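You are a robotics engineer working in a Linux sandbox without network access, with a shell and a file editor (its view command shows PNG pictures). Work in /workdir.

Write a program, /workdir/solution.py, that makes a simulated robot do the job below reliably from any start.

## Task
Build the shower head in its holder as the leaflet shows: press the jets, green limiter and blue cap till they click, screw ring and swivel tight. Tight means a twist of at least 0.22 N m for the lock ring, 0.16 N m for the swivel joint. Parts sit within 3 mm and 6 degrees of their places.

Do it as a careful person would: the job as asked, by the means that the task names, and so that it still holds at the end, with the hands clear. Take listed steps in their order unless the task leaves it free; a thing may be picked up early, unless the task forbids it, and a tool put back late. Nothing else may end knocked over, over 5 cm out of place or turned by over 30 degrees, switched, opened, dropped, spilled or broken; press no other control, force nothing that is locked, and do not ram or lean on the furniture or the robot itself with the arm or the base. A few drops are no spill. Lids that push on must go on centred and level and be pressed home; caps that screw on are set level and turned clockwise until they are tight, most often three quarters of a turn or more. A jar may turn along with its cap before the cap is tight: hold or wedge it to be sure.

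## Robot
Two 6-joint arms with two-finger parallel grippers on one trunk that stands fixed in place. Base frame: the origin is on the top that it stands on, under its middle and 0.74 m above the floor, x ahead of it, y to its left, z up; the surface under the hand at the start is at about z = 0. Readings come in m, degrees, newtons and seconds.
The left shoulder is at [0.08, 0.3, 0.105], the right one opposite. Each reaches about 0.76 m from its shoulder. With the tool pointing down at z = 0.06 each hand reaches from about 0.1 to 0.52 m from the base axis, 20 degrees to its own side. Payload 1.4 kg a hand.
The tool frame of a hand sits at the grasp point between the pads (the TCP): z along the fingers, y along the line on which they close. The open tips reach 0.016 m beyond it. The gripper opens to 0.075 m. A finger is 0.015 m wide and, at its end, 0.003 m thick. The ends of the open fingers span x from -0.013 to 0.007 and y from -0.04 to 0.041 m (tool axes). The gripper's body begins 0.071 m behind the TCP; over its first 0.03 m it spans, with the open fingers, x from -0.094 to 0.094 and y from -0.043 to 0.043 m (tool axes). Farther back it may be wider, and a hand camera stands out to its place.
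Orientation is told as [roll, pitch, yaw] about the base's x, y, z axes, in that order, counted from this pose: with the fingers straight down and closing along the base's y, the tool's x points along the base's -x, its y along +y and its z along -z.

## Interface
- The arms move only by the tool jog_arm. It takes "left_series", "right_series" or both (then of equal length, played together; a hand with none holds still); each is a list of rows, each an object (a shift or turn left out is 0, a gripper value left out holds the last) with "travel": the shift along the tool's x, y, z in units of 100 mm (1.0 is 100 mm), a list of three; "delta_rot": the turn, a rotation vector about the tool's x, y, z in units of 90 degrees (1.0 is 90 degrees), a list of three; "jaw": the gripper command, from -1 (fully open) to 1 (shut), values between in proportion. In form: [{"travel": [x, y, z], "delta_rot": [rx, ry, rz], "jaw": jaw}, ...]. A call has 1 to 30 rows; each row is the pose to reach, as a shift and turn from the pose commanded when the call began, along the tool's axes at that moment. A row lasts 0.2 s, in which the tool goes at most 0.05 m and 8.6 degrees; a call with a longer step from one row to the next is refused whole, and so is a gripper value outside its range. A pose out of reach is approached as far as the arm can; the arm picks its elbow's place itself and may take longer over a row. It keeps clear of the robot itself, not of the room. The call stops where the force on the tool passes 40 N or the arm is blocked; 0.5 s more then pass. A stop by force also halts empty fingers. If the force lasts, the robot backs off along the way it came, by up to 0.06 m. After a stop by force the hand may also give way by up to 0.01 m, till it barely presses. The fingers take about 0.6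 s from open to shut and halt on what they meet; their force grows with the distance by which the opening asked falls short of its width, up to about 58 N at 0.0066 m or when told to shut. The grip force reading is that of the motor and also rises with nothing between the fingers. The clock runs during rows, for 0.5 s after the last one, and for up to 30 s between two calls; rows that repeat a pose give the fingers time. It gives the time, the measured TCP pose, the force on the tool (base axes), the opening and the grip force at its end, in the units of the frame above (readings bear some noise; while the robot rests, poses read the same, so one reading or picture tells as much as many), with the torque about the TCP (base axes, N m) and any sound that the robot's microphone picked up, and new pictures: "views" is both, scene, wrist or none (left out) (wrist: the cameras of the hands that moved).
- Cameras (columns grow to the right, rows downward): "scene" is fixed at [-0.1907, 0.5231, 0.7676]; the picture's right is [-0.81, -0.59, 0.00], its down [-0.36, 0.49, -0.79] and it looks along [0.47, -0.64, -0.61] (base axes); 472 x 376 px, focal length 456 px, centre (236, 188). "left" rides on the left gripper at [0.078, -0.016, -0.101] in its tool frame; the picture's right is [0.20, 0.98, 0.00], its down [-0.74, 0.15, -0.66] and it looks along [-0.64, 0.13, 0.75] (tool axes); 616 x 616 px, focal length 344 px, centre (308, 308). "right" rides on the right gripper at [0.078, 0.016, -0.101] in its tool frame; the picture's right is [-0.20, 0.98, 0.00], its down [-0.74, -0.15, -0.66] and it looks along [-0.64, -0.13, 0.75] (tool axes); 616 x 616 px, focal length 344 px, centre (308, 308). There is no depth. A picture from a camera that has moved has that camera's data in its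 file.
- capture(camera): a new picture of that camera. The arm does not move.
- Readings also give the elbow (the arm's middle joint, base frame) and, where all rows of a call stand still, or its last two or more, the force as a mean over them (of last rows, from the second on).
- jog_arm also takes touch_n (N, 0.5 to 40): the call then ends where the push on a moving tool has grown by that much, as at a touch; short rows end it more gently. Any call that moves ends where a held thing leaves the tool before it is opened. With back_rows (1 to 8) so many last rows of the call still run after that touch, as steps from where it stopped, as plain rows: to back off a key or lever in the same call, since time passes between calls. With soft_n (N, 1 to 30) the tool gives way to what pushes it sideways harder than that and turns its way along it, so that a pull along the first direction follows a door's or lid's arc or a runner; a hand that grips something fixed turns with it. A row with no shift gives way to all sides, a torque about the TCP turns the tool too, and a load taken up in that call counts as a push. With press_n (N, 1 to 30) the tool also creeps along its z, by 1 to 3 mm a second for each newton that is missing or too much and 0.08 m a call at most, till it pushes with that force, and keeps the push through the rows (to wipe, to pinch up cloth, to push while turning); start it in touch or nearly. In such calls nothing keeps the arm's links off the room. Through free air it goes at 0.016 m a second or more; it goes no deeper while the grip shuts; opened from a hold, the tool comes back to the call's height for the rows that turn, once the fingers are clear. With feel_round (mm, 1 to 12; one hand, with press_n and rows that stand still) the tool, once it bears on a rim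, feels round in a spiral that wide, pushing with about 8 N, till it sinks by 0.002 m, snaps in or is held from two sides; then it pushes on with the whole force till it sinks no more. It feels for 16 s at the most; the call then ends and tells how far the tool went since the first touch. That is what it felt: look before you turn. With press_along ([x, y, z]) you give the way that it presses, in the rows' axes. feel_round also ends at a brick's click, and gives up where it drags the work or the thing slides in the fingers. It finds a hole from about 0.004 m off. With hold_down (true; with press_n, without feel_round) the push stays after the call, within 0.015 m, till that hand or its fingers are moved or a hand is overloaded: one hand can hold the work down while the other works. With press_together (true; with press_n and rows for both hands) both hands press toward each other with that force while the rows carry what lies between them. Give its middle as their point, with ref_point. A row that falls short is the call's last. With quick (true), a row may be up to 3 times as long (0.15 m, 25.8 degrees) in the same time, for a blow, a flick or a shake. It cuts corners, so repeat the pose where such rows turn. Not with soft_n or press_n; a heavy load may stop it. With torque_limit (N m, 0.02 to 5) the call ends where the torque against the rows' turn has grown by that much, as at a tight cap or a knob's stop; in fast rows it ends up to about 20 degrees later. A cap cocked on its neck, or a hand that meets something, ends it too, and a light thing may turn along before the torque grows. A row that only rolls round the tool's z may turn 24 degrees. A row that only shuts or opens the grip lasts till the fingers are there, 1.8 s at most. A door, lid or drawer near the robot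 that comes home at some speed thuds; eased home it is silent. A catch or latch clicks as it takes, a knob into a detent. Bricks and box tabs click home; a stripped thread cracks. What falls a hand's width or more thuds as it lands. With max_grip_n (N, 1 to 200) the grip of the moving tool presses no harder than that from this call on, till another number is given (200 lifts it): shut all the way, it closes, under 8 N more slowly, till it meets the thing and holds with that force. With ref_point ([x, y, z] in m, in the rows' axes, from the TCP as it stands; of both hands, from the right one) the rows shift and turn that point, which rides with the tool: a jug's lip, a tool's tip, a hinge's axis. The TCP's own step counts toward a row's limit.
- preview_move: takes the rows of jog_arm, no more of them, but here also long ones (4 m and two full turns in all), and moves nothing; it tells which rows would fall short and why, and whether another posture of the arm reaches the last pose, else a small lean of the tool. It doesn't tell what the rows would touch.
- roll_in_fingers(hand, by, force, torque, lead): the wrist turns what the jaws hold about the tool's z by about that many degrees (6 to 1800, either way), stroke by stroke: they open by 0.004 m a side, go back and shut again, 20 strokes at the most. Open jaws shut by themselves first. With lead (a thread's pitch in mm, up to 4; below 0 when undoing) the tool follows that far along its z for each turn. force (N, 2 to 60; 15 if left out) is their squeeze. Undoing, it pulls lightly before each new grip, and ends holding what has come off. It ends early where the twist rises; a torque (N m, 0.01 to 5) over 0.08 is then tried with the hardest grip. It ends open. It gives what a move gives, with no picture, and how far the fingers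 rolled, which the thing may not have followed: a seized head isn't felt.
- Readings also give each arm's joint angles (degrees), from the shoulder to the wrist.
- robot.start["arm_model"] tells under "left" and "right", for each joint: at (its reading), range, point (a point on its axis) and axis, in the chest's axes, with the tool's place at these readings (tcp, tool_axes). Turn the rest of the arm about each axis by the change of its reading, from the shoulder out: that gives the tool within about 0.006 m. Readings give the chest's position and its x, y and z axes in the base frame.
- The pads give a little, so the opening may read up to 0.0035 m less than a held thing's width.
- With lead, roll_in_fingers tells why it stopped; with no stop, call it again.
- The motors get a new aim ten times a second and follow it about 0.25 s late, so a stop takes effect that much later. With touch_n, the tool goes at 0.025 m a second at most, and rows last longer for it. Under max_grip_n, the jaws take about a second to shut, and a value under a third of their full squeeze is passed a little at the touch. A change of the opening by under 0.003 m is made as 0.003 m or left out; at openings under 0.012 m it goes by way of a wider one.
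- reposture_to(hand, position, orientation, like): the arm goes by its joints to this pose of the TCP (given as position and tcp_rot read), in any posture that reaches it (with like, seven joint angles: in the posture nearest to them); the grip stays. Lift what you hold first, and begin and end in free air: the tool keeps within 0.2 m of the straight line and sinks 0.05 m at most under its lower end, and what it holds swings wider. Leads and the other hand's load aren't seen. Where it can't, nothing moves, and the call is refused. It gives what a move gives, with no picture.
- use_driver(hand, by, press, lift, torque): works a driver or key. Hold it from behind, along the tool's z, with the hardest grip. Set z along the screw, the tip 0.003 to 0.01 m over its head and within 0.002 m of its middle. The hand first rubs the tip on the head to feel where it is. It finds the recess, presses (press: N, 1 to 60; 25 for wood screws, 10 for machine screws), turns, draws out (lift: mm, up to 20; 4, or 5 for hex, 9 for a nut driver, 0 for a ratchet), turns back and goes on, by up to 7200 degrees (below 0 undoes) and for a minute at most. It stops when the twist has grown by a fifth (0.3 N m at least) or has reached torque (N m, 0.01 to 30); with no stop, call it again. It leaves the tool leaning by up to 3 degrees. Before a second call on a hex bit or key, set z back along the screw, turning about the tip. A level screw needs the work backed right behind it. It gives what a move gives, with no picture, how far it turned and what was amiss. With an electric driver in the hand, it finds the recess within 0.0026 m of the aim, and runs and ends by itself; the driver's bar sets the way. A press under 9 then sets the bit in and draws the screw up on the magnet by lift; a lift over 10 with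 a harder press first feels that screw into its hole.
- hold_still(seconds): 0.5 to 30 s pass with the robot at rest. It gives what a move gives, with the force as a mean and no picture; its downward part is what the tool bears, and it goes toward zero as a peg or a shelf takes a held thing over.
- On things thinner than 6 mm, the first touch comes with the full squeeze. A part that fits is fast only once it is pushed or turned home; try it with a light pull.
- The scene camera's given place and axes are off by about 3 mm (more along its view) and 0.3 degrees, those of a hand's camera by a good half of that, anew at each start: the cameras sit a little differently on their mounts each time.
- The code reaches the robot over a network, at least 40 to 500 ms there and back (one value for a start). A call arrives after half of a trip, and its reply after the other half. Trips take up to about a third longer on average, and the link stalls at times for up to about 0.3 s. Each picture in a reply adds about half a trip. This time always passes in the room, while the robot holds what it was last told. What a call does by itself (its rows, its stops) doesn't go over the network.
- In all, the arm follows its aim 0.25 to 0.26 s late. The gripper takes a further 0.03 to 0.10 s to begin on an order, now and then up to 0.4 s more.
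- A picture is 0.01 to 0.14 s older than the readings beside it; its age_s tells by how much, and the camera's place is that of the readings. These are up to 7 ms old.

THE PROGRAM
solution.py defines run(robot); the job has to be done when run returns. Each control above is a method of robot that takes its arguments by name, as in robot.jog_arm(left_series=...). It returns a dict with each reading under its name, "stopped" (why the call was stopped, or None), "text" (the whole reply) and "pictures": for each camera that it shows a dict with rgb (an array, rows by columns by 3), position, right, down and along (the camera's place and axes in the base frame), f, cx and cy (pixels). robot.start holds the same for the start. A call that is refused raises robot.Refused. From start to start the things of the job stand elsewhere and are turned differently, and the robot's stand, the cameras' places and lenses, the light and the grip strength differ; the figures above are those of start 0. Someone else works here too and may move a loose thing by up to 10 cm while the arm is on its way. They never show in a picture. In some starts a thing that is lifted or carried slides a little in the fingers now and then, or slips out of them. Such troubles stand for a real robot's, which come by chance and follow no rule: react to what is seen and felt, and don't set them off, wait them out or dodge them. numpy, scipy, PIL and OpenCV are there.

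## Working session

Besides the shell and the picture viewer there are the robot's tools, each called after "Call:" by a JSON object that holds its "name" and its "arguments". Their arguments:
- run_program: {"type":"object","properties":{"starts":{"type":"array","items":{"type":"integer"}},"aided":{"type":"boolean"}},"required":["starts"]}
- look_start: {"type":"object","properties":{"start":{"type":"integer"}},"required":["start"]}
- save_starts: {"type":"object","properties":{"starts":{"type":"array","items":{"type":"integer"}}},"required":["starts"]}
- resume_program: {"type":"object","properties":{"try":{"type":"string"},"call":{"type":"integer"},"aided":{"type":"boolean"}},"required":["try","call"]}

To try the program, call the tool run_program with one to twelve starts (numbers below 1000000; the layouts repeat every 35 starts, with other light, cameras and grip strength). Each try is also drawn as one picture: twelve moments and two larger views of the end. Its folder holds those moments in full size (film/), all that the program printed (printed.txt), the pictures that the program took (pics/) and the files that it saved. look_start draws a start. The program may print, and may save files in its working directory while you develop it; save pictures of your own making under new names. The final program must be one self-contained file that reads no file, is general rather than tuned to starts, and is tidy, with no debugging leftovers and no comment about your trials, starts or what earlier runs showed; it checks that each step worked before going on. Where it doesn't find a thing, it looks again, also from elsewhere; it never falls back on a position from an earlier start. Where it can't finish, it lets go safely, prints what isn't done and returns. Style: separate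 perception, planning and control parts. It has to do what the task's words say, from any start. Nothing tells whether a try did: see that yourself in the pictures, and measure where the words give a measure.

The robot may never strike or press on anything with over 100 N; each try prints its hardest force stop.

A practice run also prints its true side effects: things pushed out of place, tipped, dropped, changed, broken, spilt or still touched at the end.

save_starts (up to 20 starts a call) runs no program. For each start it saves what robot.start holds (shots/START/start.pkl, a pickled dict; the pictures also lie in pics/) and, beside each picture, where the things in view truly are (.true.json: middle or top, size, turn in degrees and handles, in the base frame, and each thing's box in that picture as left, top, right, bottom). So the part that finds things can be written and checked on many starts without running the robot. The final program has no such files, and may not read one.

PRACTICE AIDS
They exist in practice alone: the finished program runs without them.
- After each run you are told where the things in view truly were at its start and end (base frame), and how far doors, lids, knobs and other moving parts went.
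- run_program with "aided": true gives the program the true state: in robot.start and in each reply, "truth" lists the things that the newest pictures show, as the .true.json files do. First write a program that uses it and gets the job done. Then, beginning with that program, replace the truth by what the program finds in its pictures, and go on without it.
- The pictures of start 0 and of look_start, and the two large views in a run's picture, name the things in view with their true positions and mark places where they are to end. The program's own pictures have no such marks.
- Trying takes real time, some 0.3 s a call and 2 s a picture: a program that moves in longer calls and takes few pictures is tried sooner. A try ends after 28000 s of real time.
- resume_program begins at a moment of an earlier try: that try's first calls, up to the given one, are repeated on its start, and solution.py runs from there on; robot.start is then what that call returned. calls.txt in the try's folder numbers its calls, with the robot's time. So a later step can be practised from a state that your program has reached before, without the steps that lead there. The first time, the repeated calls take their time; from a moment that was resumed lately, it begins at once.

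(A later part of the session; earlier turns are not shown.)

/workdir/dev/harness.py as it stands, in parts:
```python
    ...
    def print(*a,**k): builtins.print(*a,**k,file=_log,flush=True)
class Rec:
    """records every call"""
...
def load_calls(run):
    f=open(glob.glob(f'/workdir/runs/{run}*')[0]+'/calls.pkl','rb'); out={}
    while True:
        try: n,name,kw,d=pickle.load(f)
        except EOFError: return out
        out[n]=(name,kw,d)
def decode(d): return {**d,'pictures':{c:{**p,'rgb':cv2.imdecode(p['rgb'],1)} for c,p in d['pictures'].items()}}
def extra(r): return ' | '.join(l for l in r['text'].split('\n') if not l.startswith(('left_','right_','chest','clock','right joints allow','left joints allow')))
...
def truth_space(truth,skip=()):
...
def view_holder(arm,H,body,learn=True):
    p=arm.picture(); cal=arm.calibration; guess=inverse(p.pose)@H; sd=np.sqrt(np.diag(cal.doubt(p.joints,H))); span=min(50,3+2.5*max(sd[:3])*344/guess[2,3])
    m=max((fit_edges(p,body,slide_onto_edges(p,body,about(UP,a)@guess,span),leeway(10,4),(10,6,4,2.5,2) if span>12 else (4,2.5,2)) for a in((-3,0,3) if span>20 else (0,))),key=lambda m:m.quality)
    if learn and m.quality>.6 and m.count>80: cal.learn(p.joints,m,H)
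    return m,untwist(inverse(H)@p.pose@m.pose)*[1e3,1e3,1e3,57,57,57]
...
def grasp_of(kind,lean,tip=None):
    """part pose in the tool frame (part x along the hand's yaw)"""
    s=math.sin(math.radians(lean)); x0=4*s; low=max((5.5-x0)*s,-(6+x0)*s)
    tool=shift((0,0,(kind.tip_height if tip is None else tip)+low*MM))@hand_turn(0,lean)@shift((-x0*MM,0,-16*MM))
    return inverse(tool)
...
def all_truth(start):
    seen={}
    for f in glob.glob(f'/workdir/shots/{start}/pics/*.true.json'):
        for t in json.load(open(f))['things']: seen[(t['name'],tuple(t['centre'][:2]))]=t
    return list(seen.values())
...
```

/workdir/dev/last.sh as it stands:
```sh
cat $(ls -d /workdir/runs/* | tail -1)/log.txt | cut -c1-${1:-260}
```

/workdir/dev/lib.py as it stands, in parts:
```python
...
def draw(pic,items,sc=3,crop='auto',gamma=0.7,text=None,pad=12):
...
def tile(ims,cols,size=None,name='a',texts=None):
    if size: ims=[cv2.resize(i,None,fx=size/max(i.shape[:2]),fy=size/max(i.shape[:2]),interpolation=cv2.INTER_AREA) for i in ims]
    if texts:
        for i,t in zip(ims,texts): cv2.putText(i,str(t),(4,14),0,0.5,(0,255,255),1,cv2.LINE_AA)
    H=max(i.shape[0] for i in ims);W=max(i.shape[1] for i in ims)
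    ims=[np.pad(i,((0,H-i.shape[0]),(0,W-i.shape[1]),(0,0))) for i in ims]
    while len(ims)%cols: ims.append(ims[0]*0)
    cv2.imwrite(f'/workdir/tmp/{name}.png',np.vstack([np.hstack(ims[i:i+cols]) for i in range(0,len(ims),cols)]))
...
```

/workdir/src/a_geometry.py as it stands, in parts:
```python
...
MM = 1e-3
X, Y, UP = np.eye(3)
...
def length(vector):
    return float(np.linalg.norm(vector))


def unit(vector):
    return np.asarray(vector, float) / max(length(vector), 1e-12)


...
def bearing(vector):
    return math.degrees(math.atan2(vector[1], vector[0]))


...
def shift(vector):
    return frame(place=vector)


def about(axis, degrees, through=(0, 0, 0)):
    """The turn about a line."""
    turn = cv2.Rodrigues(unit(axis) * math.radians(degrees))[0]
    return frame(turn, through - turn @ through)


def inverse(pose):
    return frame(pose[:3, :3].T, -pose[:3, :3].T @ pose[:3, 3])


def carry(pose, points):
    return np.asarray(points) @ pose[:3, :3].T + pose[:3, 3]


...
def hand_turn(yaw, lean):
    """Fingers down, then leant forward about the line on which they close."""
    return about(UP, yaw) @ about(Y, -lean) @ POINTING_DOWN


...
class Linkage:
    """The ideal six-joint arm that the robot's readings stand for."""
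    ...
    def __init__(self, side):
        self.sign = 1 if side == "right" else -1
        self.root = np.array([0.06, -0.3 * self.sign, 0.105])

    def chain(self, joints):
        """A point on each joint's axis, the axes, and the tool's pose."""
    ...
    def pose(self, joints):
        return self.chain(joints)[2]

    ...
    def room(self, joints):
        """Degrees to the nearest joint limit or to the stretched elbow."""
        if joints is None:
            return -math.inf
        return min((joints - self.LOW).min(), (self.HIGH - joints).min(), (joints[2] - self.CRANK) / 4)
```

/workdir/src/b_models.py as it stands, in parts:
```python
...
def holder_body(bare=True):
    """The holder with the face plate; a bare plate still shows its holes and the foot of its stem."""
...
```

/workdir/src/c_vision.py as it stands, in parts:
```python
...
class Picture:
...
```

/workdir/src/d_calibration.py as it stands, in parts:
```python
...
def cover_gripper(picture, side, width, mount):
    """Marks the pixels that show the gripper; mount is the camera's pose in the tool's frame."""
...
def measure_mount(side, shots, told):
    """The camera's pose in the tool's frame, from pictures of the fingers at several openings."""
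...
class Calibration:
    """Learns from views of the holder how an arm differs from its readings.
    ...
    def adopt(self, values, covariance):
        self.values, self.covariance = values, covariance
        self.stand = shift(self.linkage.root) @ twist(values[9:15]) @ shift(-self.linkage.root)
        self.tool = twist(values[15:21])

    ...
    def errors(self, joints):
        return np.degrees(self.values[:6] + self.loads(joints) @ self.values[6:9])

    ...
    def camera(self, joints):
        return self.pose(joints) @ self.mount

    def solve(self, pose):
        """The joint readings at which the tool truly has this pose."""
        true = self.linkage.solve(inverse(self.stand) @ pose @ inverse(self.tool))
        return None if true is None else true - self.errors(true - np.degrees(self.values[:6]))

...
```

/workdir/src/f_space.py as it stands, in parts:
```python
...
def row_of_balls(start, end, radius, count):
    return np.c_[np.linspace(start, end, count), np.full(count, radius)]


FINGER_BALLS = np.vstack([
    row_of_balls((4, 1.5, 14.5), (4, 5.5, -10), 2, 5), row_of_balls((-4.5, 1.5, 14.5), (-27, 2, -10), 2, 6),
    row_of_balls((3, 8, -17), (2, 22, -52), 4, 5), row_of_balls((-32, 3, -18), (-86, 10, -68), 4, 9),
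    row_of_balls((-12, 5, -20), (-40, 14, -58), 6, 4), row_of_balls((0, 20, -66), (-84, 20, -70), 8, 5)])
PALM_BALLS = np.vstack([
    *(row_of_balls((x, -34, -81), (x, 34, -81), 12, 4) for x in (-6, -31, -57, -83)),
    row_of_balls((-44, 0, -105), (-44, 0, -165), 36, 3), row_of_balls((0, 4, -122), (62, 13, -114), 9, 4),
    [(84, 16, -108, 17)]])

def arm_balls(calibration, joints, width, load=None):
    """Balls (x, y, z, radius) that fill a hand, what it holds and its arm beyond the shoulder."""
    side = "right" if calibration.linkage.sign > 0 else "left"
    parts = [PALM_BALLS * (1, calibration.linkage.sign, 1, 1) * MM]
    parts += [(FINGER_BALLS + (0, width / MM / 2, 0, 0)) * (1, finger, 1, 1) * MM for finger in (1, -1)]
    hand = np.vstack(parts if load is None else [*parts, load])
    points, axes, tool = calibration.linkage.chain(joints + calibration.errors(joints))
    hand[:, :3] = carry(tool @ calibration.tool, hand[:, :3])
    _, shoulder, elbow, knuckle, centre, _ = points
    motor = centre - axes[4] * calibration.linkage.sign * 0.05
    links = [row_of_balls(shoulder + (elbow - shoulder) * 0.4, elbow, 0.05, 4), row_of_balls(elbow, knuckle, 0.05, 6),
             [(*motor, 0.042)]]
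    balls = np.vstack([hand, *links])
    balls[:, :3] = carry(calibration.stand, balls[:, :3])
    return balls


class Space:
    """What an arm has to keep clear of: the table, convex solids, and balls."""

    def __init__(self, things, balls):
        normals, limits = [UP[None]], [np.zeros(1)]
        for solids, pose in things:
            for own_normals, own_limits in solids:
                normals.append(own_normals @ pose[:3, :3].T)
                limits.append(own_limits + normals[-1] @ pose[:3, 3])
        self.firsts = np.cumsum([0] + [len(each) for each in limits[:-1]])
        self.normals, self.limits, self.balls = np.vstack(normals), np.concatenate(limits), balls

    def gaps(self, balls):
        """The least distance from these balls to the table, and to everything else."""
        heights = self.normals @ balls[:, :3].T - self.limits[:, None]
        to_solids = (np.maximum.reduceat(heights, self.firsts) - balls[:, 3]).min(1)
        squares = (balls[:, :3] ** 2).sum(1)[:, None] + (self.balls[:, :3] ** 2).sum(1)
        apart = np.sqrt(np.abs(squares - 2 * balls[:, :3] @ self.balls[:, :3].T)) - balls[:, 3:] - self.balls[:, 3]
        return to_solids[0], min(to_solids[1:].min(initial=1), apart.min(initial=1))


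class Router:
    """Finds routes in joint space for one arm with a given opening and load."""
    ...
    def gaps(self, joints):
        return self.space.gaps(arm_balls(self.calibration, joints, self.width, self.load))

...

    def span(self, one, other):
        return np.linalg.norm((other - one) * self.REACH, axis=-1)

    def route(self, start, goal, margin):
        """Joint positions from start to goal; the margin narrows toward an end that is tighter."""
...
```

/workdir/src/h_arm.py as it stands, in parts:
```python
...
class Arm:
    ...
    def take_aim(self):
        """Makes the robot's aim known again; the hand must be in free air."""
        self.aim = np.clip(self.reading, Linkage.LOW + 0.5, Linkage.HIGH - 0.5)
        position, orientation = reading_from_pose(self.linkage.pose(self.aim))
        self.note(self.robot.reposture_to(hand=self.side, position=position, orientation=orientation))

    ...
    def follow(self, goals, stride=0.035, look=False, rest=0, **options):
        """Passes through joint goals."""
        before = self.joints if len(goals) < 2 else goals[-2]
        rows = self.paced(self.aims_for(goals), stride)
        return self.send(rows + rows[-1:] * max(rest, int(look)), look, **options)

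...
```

View /workdir/tmp/a.png

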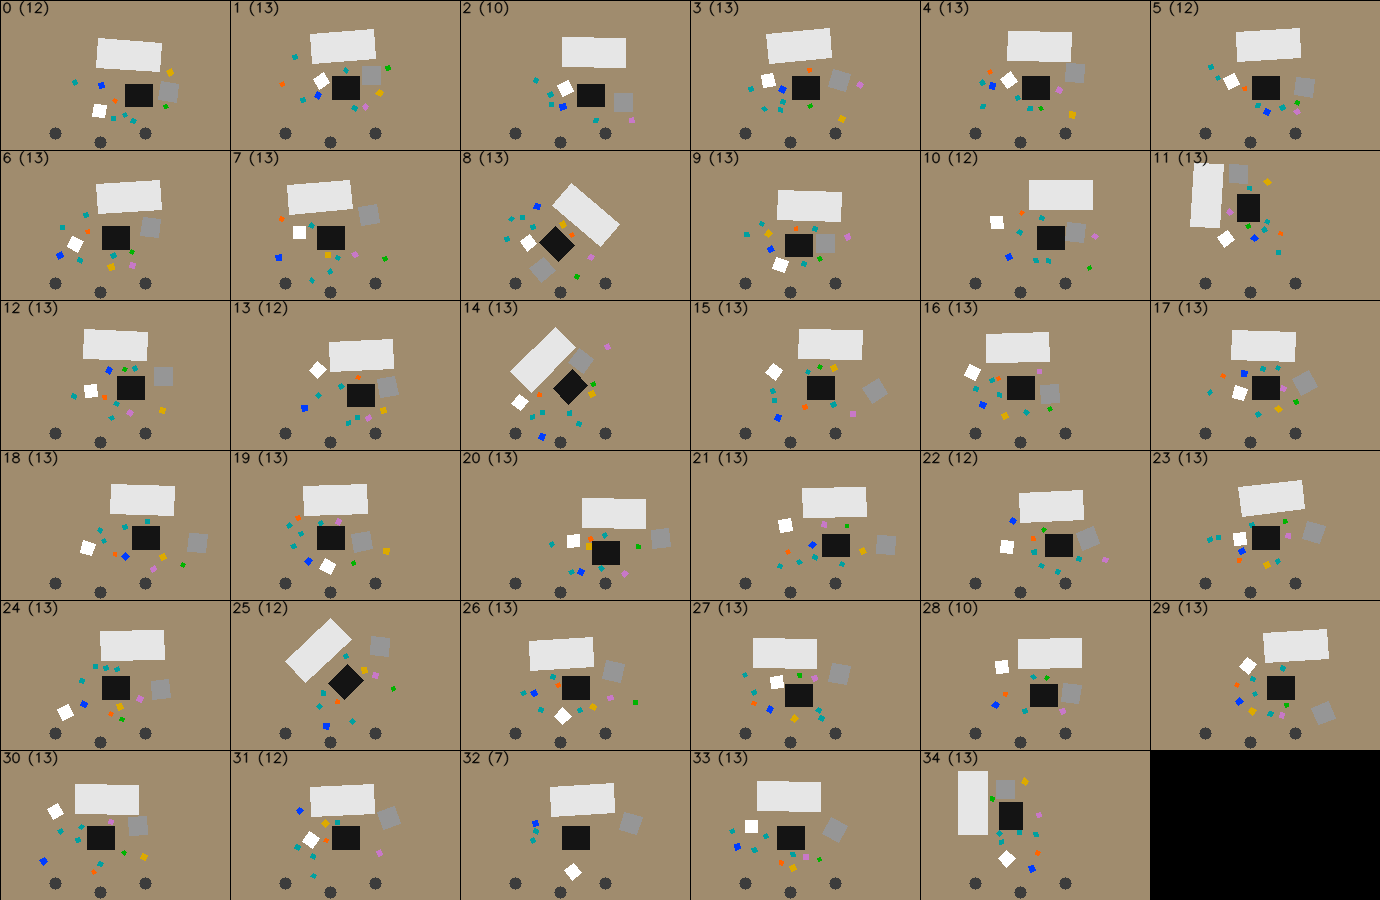

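```bash
cd /workdir; cat > tmp/t1.py <<'E'
exec(open('/workdir/dev/harness.py').read())
for s in range(35):
    out=[]
    for t in all_truth(s):
        c=np.array(t['centre'][:2]); r=[length(c-(.06,y)) for y in(-.3,.3)]
        if t['name']!='leaflet' and (min(r)>.56 or ('plate' in t['name'] and min(r)>.4)): out.append(f"{t['name'].split()[1][:5]}({c[0]:.2f},{c[1]:.2f}) {r[0]:.3f}/{r[1]:.3f}")
    if out: print(s,'  '.join(out))
cal=Calibration(Linkage('right'),np.eye(4)); sp=Space([],np.array([[9,9,9,.1]]))
for kind in(RING,SHELL,LIMITER,JET):
    o=[]
    for lean in range(20,91,5):
        G=grasp_of(kind,lean); best=None
        for r in np.arange(.4,.85,.005):
            q=cal.solve(shift((.06+r,-.3,0))@inverse(G))
            if cal.linkage.room(q)>0: best=(r,Router(cal,sp,.05).gaps(q)[0]*1e3)
        if best: o.append(f'{lean}:{best[0]:.3f}/{best[1]:.0f}')
    print(kind.name,*o)
E
python3 tmp/t1.py
```

```text
7 face(0.36,-0.01) 0.419/0.430
11 shell(0.79,0.08) 0.819/0.760  inser(0.69,0.00) 0.700/0.697  ring(0.73,-0.12) 0.698/0.791  face(0.56,0.01) 0.587/0.576
14 joint(0.64,-0.32) 0.576/0.844
16 face(0.36,-0.01) 0.419/0.430
19 face(0.36,-0.01) 0.419/0.430
25 shell(0.64,-0.33) 0.578/0.857
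30 face(0.36,-0.01) 0.419/0.430
33 face(0.36,-0.01) 0.419/0.430
34 shell(0.69,0.09) 0.739/0.658  ring(0.73,-0.03) 0.726/0.753  limit(0.62,0.18) 0.741/0.572  face(0.51,0.06) 0.575/0.508
lock ring 20:0.555/3 25:0.580/3 30:0.600/4 35:0.625/4 40:0.645/4 45:0.670/4 50:0.690/4 55:0.710/-7 60:0.725/-19 65:0.745/-32 70:0.755/-45 75:0.770/-57 80:0.780/-69 85:0.785/-81 90:0.785/-92
shell 20:0.540/38 25:0.565/38 30:0.590/38 35:0.615/38 40:0.635/38 45:0.660/38 50:0.680/38 55:0.700/28 60:0.720/15 65:0.740/2 70:0.755/-10 75:0.765/-23 80:0.775/-35 85:0.785/-46 90:0.790/-58
limiter 20:0.555/9 25:0.575/9 30:0.600/9 35:0.625/9 40:0.645/9 45:0.670/9 50:0.690/9 55:0.710/-1 60:0.725/-14 65:0.745/-26 70:0.755/-39 75:0.770/-51 80:0.780/-63 85:0.785/-75 90:0.790/-86
jet 20:0.550/12 25:0.575/12 30:0.600/12 35:0.620/12 40:0.645/12 45:0.665/12 50:0.690/12 55:0.710/2 60:0.725/-11 65:0.740/-24 70:0.755/-36 75:0.770/-49 80:0.780/-61 85:0.785/-72 90:0.790/-84
```

```bash
cd /workdir; python3 - <<'E'
s=open('src/f_space.py').read()
a=s.index('def arm_balls'); b=s.index('class Space')
s=s[:a]+'''TRUNK_BALLS = row_of_balls((0, 0, 0), (-0.04, 0, 0.4), 0.042, 11)


def hand_balls(side, width, load):
    """Balls (x, y, z, radius) in the tool's frame that fill a hand and what it holds."""
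    parts = [PALM_BALLS * (1, 1 if side == "right" else -1, 1, 1) * MM]
    parts += [(FINGER_BALLS + (0, width / MM / 2, 0, 0)) * (1, finger, 1, 1) * MM for finger in (1, -1)]
    if load:
        parts.append(np.c_[carry(load.pose, load.kind.cloud), np.full(len(load.kind.cloud), 1 * MM)])
    return np.vstack(parts)


def arm_balls(calibration, joints, hand):
    """The balls of an arm in the world: of its hand and wrist, its links, and its stand and upper arm."""
    linkage = calibration.linkage
    points, axes, tool = linkage.chain(joints + calibration.errors(joints))
    root, shoulder, elbow, knuckle, centre, _ = points
    outer = np.vstack([np.c_[carry(tool @ calibration.tool, hand[:, :3]), hand[:, 3]],
                       (*(centre - axes[4] * linkage.sign * 0.05), 0.042)])
    links = np.c_[elbow + np.linspace(-0.2, 1, 7)[:, None] * (knuckle - elbow), np.full(7, 0.05)]
    inner = np.vstack([np.c_[root + np.outer((-0.09, -0.04, 0.01), UP), np.full(3, 0.068)],
                       np.c_[shoulder + np.outer((0.25, 0.4, 0.55, 0.7), elbow - shoulder), np.full(4, 0.05)]])
    return [np.c_[carry(calibration.stand, balls[:, :3]), balls[:, 3]] for balls in (outer, links, inner)]


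def gap_between(balls, others):
    squares = (balls[:, :3] ** 2).sum(1)[:, None] + (others[:, :3] ** 2).sum(1)
    return (np.sqrt(np.abs(squares - 2 * balls[:, :3] @ others[:, :3].T)) - balls[:, 3:] - others[:, 3]).min()


'''+s[b:]
a=s.index('    def gaps(self, balls)'); b=s.index('    def span(')
s=s[:a]+'''    def distances(self, points):
        """How far each point is from each solid, at least; the table comes first."""
        return np.maximum.reduceat(self.normals @ points.T - self.limits[:, None], self.firsts)

    def gaps(self, balls):
        """The least distance from these balls to the table, and to everything else."""
        to_solids = (self.distances(balls[:, :3]) - balls[:, 3]).min(1)
        return to_solids[0], min(to_solids[1:].min(initial=1), gap_between(balls, self.balls))


class Router:
    """Finds routes in joint space for one arm with a given opening and load."""

    REACH = np.array([0.45, 0.45, 0.4, 0.25, 0.18, 0.12]) * math.pi / 180

    def __init__(self, calibration, space, width, load=None):
        self.calibration, self.space = calibration, space
        self.hand = hand_balls(calibration.linkage.side, width, load)
        self.random = np.random.default_rng(0)

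    def gaps(self, joints):
        outer, links, inner = arm_balls(self.calibration, joints, self.hand)
        to_table, to_others = self.space.gaps(np.vstack([outer, links]))
        return to_table, min(to_others, gap_between(outer, inner))

    def gap(self, joints):
        return min(self.gaps(joints))

'''+s[b:]
open('src/f_space.py','w').write(s)
s=open('src/a_geometry.py').read()
s=s.replace('''        self.sign = 1 if side == "right" else -1
''','''        self.side, self.sign = side, 1 if side == "right" else -1
''')
open('src/a_geometry.py','w').write(s)
E
cat > solution.py <<'E'
exec(open('/workdir/dev/harness.py').read())
def sight(arm,R,point,dist,yw,lw,gap):
    az=bearing(point-arm.linkage.root); M=arm.calibration.mount; d=unit((-.36,-.05*arm.linkage.sign,1)); C=[]
    for yaw,lean in itertools.product(range(-100,101,20),range(-10,51,10)):
        C.append((abs(yaw-yw)/3+abs(lean-lw),shift(point)@hand_turn(az+yaw,lean)@shift(-M[:3,3]-dist*d)))
    for _,P in sorted(C,key=lambda c:c[0]):
        q=arm.calibration.solve(P)
        if arm.linkage.room(q)>3 and R.gap(q)>gap: return q
def run(robot):
    rec=Rec(robot); start=int(os.getcwd().split('start')[-1]); arm,left=Arm(rec,'right'),Arm(rec,'left'); meta=[]
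    def snap(a,tag): meta.append((tag,a.side,rec.n,a.joints.copy(),a.width,a.reply.get('truth'))); 
    for a in(left,arm):
        a.calibration.mount=measure_mount(a.side,[(Picture(robot.start['pictures'][a.side]),a.width)],a.told_mount)
        a.follow([a.joints-(0,42,0,0,0,0)]); a.take_aim()
    HIGH=np.array([0,-38,104,84,90,0.]); print(arm.linkage.pose(HIGH))
    left.follow([HIGH+(-30,0,0,0,0,0)]); truth={}
    for az in(-55,-20,15,50,80):
        arm.follow([HIGH+(az,0,0,0,0,0)],look=True); snap(arm,'high'); print(extra(arm.reply),end='')
        for t in arm.reply['truth']: truth[(t['name'],tuple(t['centre'][:2]))]=t
    truth=list(truth.values()); truth+=[t for t in all_truth(start%35) if not any(length(np.array(u['centre'])-t['centre'])<.02 for u in truth)]
    space=truth_space(truth); space.balls=np.vstack([TRUNK_BALLS,*arm_balls(left.calibration,left.joints,hand_balls('left',OPEN,None))]); R=Router(arm.calibration,space,OPEN)
    t=[t for t in truth if 'plate' in t['name']][0]; c=t['centre']; H=shift((c[0],c[1],0))@about(UP,t['yaw']+90); body=holder_body()
    def go(point,dist,yw,lw,gap,tag):
        q=sight(arm,R,np.array(point),dist,yw,lw,gap)
        if q is None: print('no view',tag); return
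        try: arm.follow(R.route(arm.joints,q,.03),look=True)
        except Trouble as e: print(e); return
        snap(arm,tag); print(extra(arm.reply),end=''); return True
    for yw,lw,d in((0,20,.33),(-60,10,.28),(-30,35,.25),(30,0,.26),(70,25,.27)):
        if go(H[:3,3]+UP*.02,d,yw,lw,.04,'holder'): m,e=view_holder(arm,H,body); print(rec.n,round(m.quality,2),m.count,e)
    for x,y in((.2,-.05),(.38,.08),(.5,-.1),(.5,-.45),(.3,-.58),(.18,-.4)): go((x,y,0),.32,0,10,.04,'grid')
    for t in truth:
        if t['name'] in('swivel joint','back shell'): go((*t['centre'][:2],.02),.2,0,10,.02,t['name'])
    cal=arm.calibration
    pickle.dump(dict(meta=meta,H=H,truth=truth,cal=(cal.mount,cal.values,cal.covariance),left=(left.calibration.mount,left.joints)),open('meta.pkl','wb'))
E
```

```text
(no output)
```

Call:
{"name": "run_program", "arguments": {"starts": [49], "aided": true}}

```text
start 49: the program ran to its end; ended at 49 s after 22 calls; force stops 0; side effects: none; picture: runs/025_start49/film.png
truly, at the start (base frame, m): water spreader middle [0.263, 0.267, 0.007], turned 51.0 degrees; back shell middle [0.54, -0.142, 0.024], turned 143.0 degrees; grit filter middle [0.314, 0.136, 0.011], turned 82.0 degrees; jet insert middle [0.196, 0.119, 0.01], turned -179.0 degrees; jet insert middle [0.164, 0.183, 0.01], turned 12.0 degrees; jet insert middle [0.192, -0.065, 0.01], turned -174.0 degrees; jet insert middle [0.119, -0.127, 0.01], turned 168.0 degrees; lock ring middle [0.318, -0.212, 0.006], turned -160.0 degrees; flow limiter middle [0.384, -0.222, 0.008], turned 26.0 degrees; swivel joint middle [0.636, -0.317, 0.016], turned -160.0 degrees; dust cap middle [0.036, 0.12, 0.009], turned -18.0 degrees; shower face plate middle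 [0.367, -0.07, 0.053], turned -45.0 degrees; leaflet middle [0.549, 0.113, 0.133], turned -45.0 degrees
truly, at the end (base frame, m): water spreader middle [0.263, 0.267, 0.007], turned 51.0 degrees; back shell middle [0.54, -0.142, 0.024], turned 143.0 degrees; grit filter middle [0.314, 0.136, 0.011], turned 82.0 degrees; jet insert middle [0.196, 0.119, 0.01], turned -179.0 degrees; jet insert middle [0.164, 0.183, 0.01], turned 12.0 degrees; jet insert middle [0.192, -0.065, 0.01], turned -174.0 degrees; jet insert middle [0.119, -0.127, 0.01], turned 168.0 degrees; lock ring middle [0.318, -0.212, 0.006], turned -160.0 degrees; flow limiter middle [0.384, -0.222, 0.008], turned 26.0 degrees; swivel joint middle [0.636, -0.317, 0.016], turned -160.0 degrees; dust cap middle [0.036, 0.12, 0.009], turned -18.0 degrees; shower face plate middle [0.367, -0.07, 0.053], turned -45.0 degrees; leaflet middle [0.549, 0.113, 0.133], turned -45.0 degrees
```

```bash
cd /workdir; sh dev/last.sh 300; cat >> dev/harness.py <<'E'
def survey_data(run):
    d=pickle.load(open(glob.glob(f'/workdir/runs/{run}*')[0]+'/meta.pkl','rb')); C=load_calls(run); cal=Calibration(Linkage('right'),d['cal'][0]); cal.adopt(*d['cal'][1:]); d['pics']=[]; d['calibration']=cal
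    for tag,side,n,q,w,tr in d['meta']:
        p=Picture(decode(C[n][2])['pictures'][side]); cover_gripper(p,side,w,cal.mount); p.joints,p.pose,p.tag,p.truth=q,cal.camera(q),tag,tr; d['pics'].append(p)
    return d
E
cat > tmp/t1.py <<'E'
exec(open('/workdir/dev/harness.py').read())
d=survey_data('025'); tile([draw(p,[],sc=1,crop=None) for p in d['pics'][:5]+d['pics'][10:15]],5,size=300)
E
python3 tmp/t1.py
```

```text
[[-0.87  0.    0.5   0.2 ]
 [ 0.    1.    0.   -0.3 ]
 [-0.5   0.   -0.87  0.24]
 [ 0.    0.    0.    1.  ]]
11 0.93 375 [-4.9  -5.21 -5.21 -0.78  1.43  1.6 ]
12 0.91 366 [ 1.08  0.84  0.46 -0.06  0.15  0.26]
13 0.91 303 [ 0.22  0.93  0.09 -0.19  0.06  0.21]
14 0.92 367 [ 0.81  1.06  0.74  0.21 -0.12 -0.  ]
15 0.92 312 [ 1.15  1.47  0.75 -0.13 -0.32  0.07]
no view grid
```

```bash
cd /workdir; ls; wc -l src/*.py dev/*.py; cat src/a_geometry.py
```

```text
dev
pics
runs
shots
solution.py
src
start0
tmp
  175 src/a_geometry.py
  153 src/b_models.py
  130 src/c_vision.py
  103 src/d_calibration.py
  135 src/f_space.py
  120 src/h_arm.py
   83 dev/ctl.py
   54 dev/dims.py
   34 dev/errfit.py
   41 dev/finger_fit.py
   15 dev/hand_view.py
  198 dev/harness.py
   48 dev/holder_fit.py
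   38 dev/kin.py
   58 dev/lib.py
   18 dev/mont.py
   19 dev/pnp_all.py
   19 dev/stiff.py
  156 dev/vis.py
   12 dev/zoom.py
 1609 total
"""Builds the shower head in its holder, in the order that the leaflet shows.

The file has four parts: geometry and models, perception, planning, control.
Lengths are in metres, joint angles in degrees, poses are 4 x 4 matrices.
"""
import itertools
import math
from collections import namedtuple

import cv2
import numpy as np

MM = 1e-3
X, Y, UP = np.eye(3)


class Trouble(Exception):
    """A step did not work out."""


# =============================================================================
# Geometry
# =============================================================================

def length(vector):
    return float(np.linalg.norm(vector))


def unit(vector):
    return np.asarray(vector, float) / max(length(vector), 1e-12)


def angle_between(one, other):
    return math.degrees(math.acos(np.clip(unit(one) @ unit(other), -1, 1)))


def bearing(vector):
    return math.degrees(math.atan2(vector[1], vector[0]))


def wrapped(degrees, period=360.0):
    return (degrees + period / 2) % period - period / 2


def frame(turn=np.eye(3), place=(0, 0, 0)):
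    pose = np.eye(4)
    pose[:3, :3], pose[:3, 3] = turn, place
    return pose


def shift(vector):
    return frame(place=vector)


def about(axis, degrees, through=(0, 0, 0)):
    """The turn about a line."""
    turn = cv2.Rodrigues(unit(axis) * math.radians(degrees))[0]
    return frame(turn, through - turn @ through)


def inverse(pose):
    return frame(pose[:3, :3].T, -pose[:3, :3].T @ pose[:3, 3])


def carry(pose, points):
    return np.asarray(points) @ pose[:3, :3].T + pose[:3, 3]


def twist(six):
    """The pose given by a shift and a rotation vector."""
    return frame(cv2.Rodrigues(np.array(six[3:], float))[0], six[:3])


def untwist(pose):
    return np.r_[pose[:3, 3], cv2.Rodrigues(pose[:3, :3])[0].ravel()]


def turning(one, other, through=(0, 0, 0)):
    """The shortest turn that takes one direction into the other."""
    axis = np.cross(one, other)
    return about(axis if length(axis) > 1e-9 else X, angle_between(one, other), through)


def between(one, other, share):
    return one @ twist(untwist(inverse(one) @ other) * share)


POINTING_DOWN = frame(np.diag([-1.0, 1.0, -1.0]))


def hand_turn(yaw, lean):
    """Fingers down, then leant forward about the line on which they close."""
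    return about(UP, yaw) @ about(Y, -lean) @ POINTING_DOWN


def pose_from_reading(position, angles):
    roll, pitch, yaw = angles
    return shift(position) @ about(UP, yaw) @ about(Y, pitch) @ about(X, roll) @ POINTING_DOWN


def reading_from_pose(pose):
    turn = (pose @ POINTING_DOWN)[:3, :3]
    angles = math.atan2(turn[2, 1], turn[2, 2]), -math.asin(np.clip(turn[2, 0], -1, 1)), bearing(turn[:, 0])
    return pose[:3, 3].tolist(), [math.degrees(angles[0]), math.degrees(angles[1]), angles[2]]


class Linkage:
    """The ideal six-joint arm that the robot's readings stand for."""

    LOW = np.array([-148.0, -88, 2, -88, 2, -118])
    HIGH = np.array([173.0, 118, 175, 88, 178, 118])
    SHOULDER, UPPER, FORE, CRANK, WRIST, HAND, ASIDE = 0.02, 0.264, 0.2523, 13.76, 0.0764, 0.1639, 0.044

    def __init__(self, side):
        self.side, self.sign = side, 1 if side == "right" else -1
        self.root = np.array([0.06, -0.3 * self.sign, 0.105])

    def chain(self, joints):
        """A point on each joint's axis, the axes, and the tool's pose."""
        swing, upper, fore, wrist, tilt, roll = np.radians(joints)
        out = np.array([math.cos(swing), self.sign * math.sin(swing), 0])
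        across = np.array([-out[1], out[0], 0])

        def along(angle):
            return out * math.sin(angle) + UP * math.cos(angle)

        pitch = upper + fore + wrist
        shoulder = self.root + self.SHOULDER * out
        elbow = shoulder + self.UPPER * along(upper)
        knuckle = elbow + self.FORE * along(upper + fore - math.radians(self.CRANK))
        centre = knuckle + self.WRIST * along(pitch)
        hinge = along(pitch + math.pi / 2)
        tilt, roll = self.sign * (tilt - math.pi / 2), self.sign * roll
        z = along(pitch) * math.cos(tilt) - across * math.sin(tilt)
        side = across * math.cos(tilt) + along(pitch) * math.sin(tilt)
        x = hinge * math.cos(roll) + side * math.sin(roll)
        y = side * math.cos(roll) - hinge * math.sin(roll)
        points = np.array([self.root, shoulder, elbow, knuckle, centre, centre])
        axes = np.array([self.sign * UP, across, across, across, self.sign * hinge, self.sign * z])
        return points, axes, frame(np.array([x, y, z]).T, centre + self.HAND * z + self.ASIDE * x)

    def pose(self, joints):
        return self.chain(joints)[2]

    def jacobian(self, joints, point):
        """How a point of the hand shifts and turns for a radian of each joint."""
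        points, axes, _ = self.chain(joints)
        return np.hstack([np.cross(axes, point - points), axes]).T

    def solve(self, pose):
        """The joints for a tool pose, or None if it is too far."""
        x, y, z = pose[:3, :3].T
        centre = pose[:3, 3] - self.HAND * z - self.ASIDE * x - self.root
        swing = math.atan2(centre[1], centre[0])
        out = np.array([math.cos(swing), math.sin(swing), 0])
        tilt = math.asin(min(1, max(-1, z[0] * out[1] - z[1] * out[0])))
        pitch = math.atan2(z @ out, z[2]) % math.tau
        hinge = out * math.cos(pitch) - UP * math.sin(pitch)
        roll = math.atan2(-(y @ hinge), x @ hinge)
        far = centre @ out - self.SHOULDER - self.WRIST * math.sin(pitch)
        high = centre[2] - self.WRIST * math.cos(pitch)
        cosine = (far ** 2 + high ** 2 - self.UPPER ** 2 - self.FORE ** 2) / (2 * self.UPPER * self.FORE)
        if abs(cosine) > 1:
            return None
        bend = math.acos(cosine)
        upper = math.atan2(far, high) - math.atan2(self.FORE * math.sin(bend), self.UPPER + self.FORE * cosine)
        fore = bend + math.radians(self.CRANK)
        return np.degrees([self.sign * swing, upper, fore, pitch - upper - fore,
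                           math.pi / 2 + self.sign * tilt, self.sign * roll])

    def room(self, joints):
        """Degrees to the nearest joint limit or to the stretched elbow."""
        if joints is None:
            return -math.inf
        return min((joints - self.LOW).min(), (self.HIGH - joints).min(), (joints[2] - self.CRANK) / 4)
```

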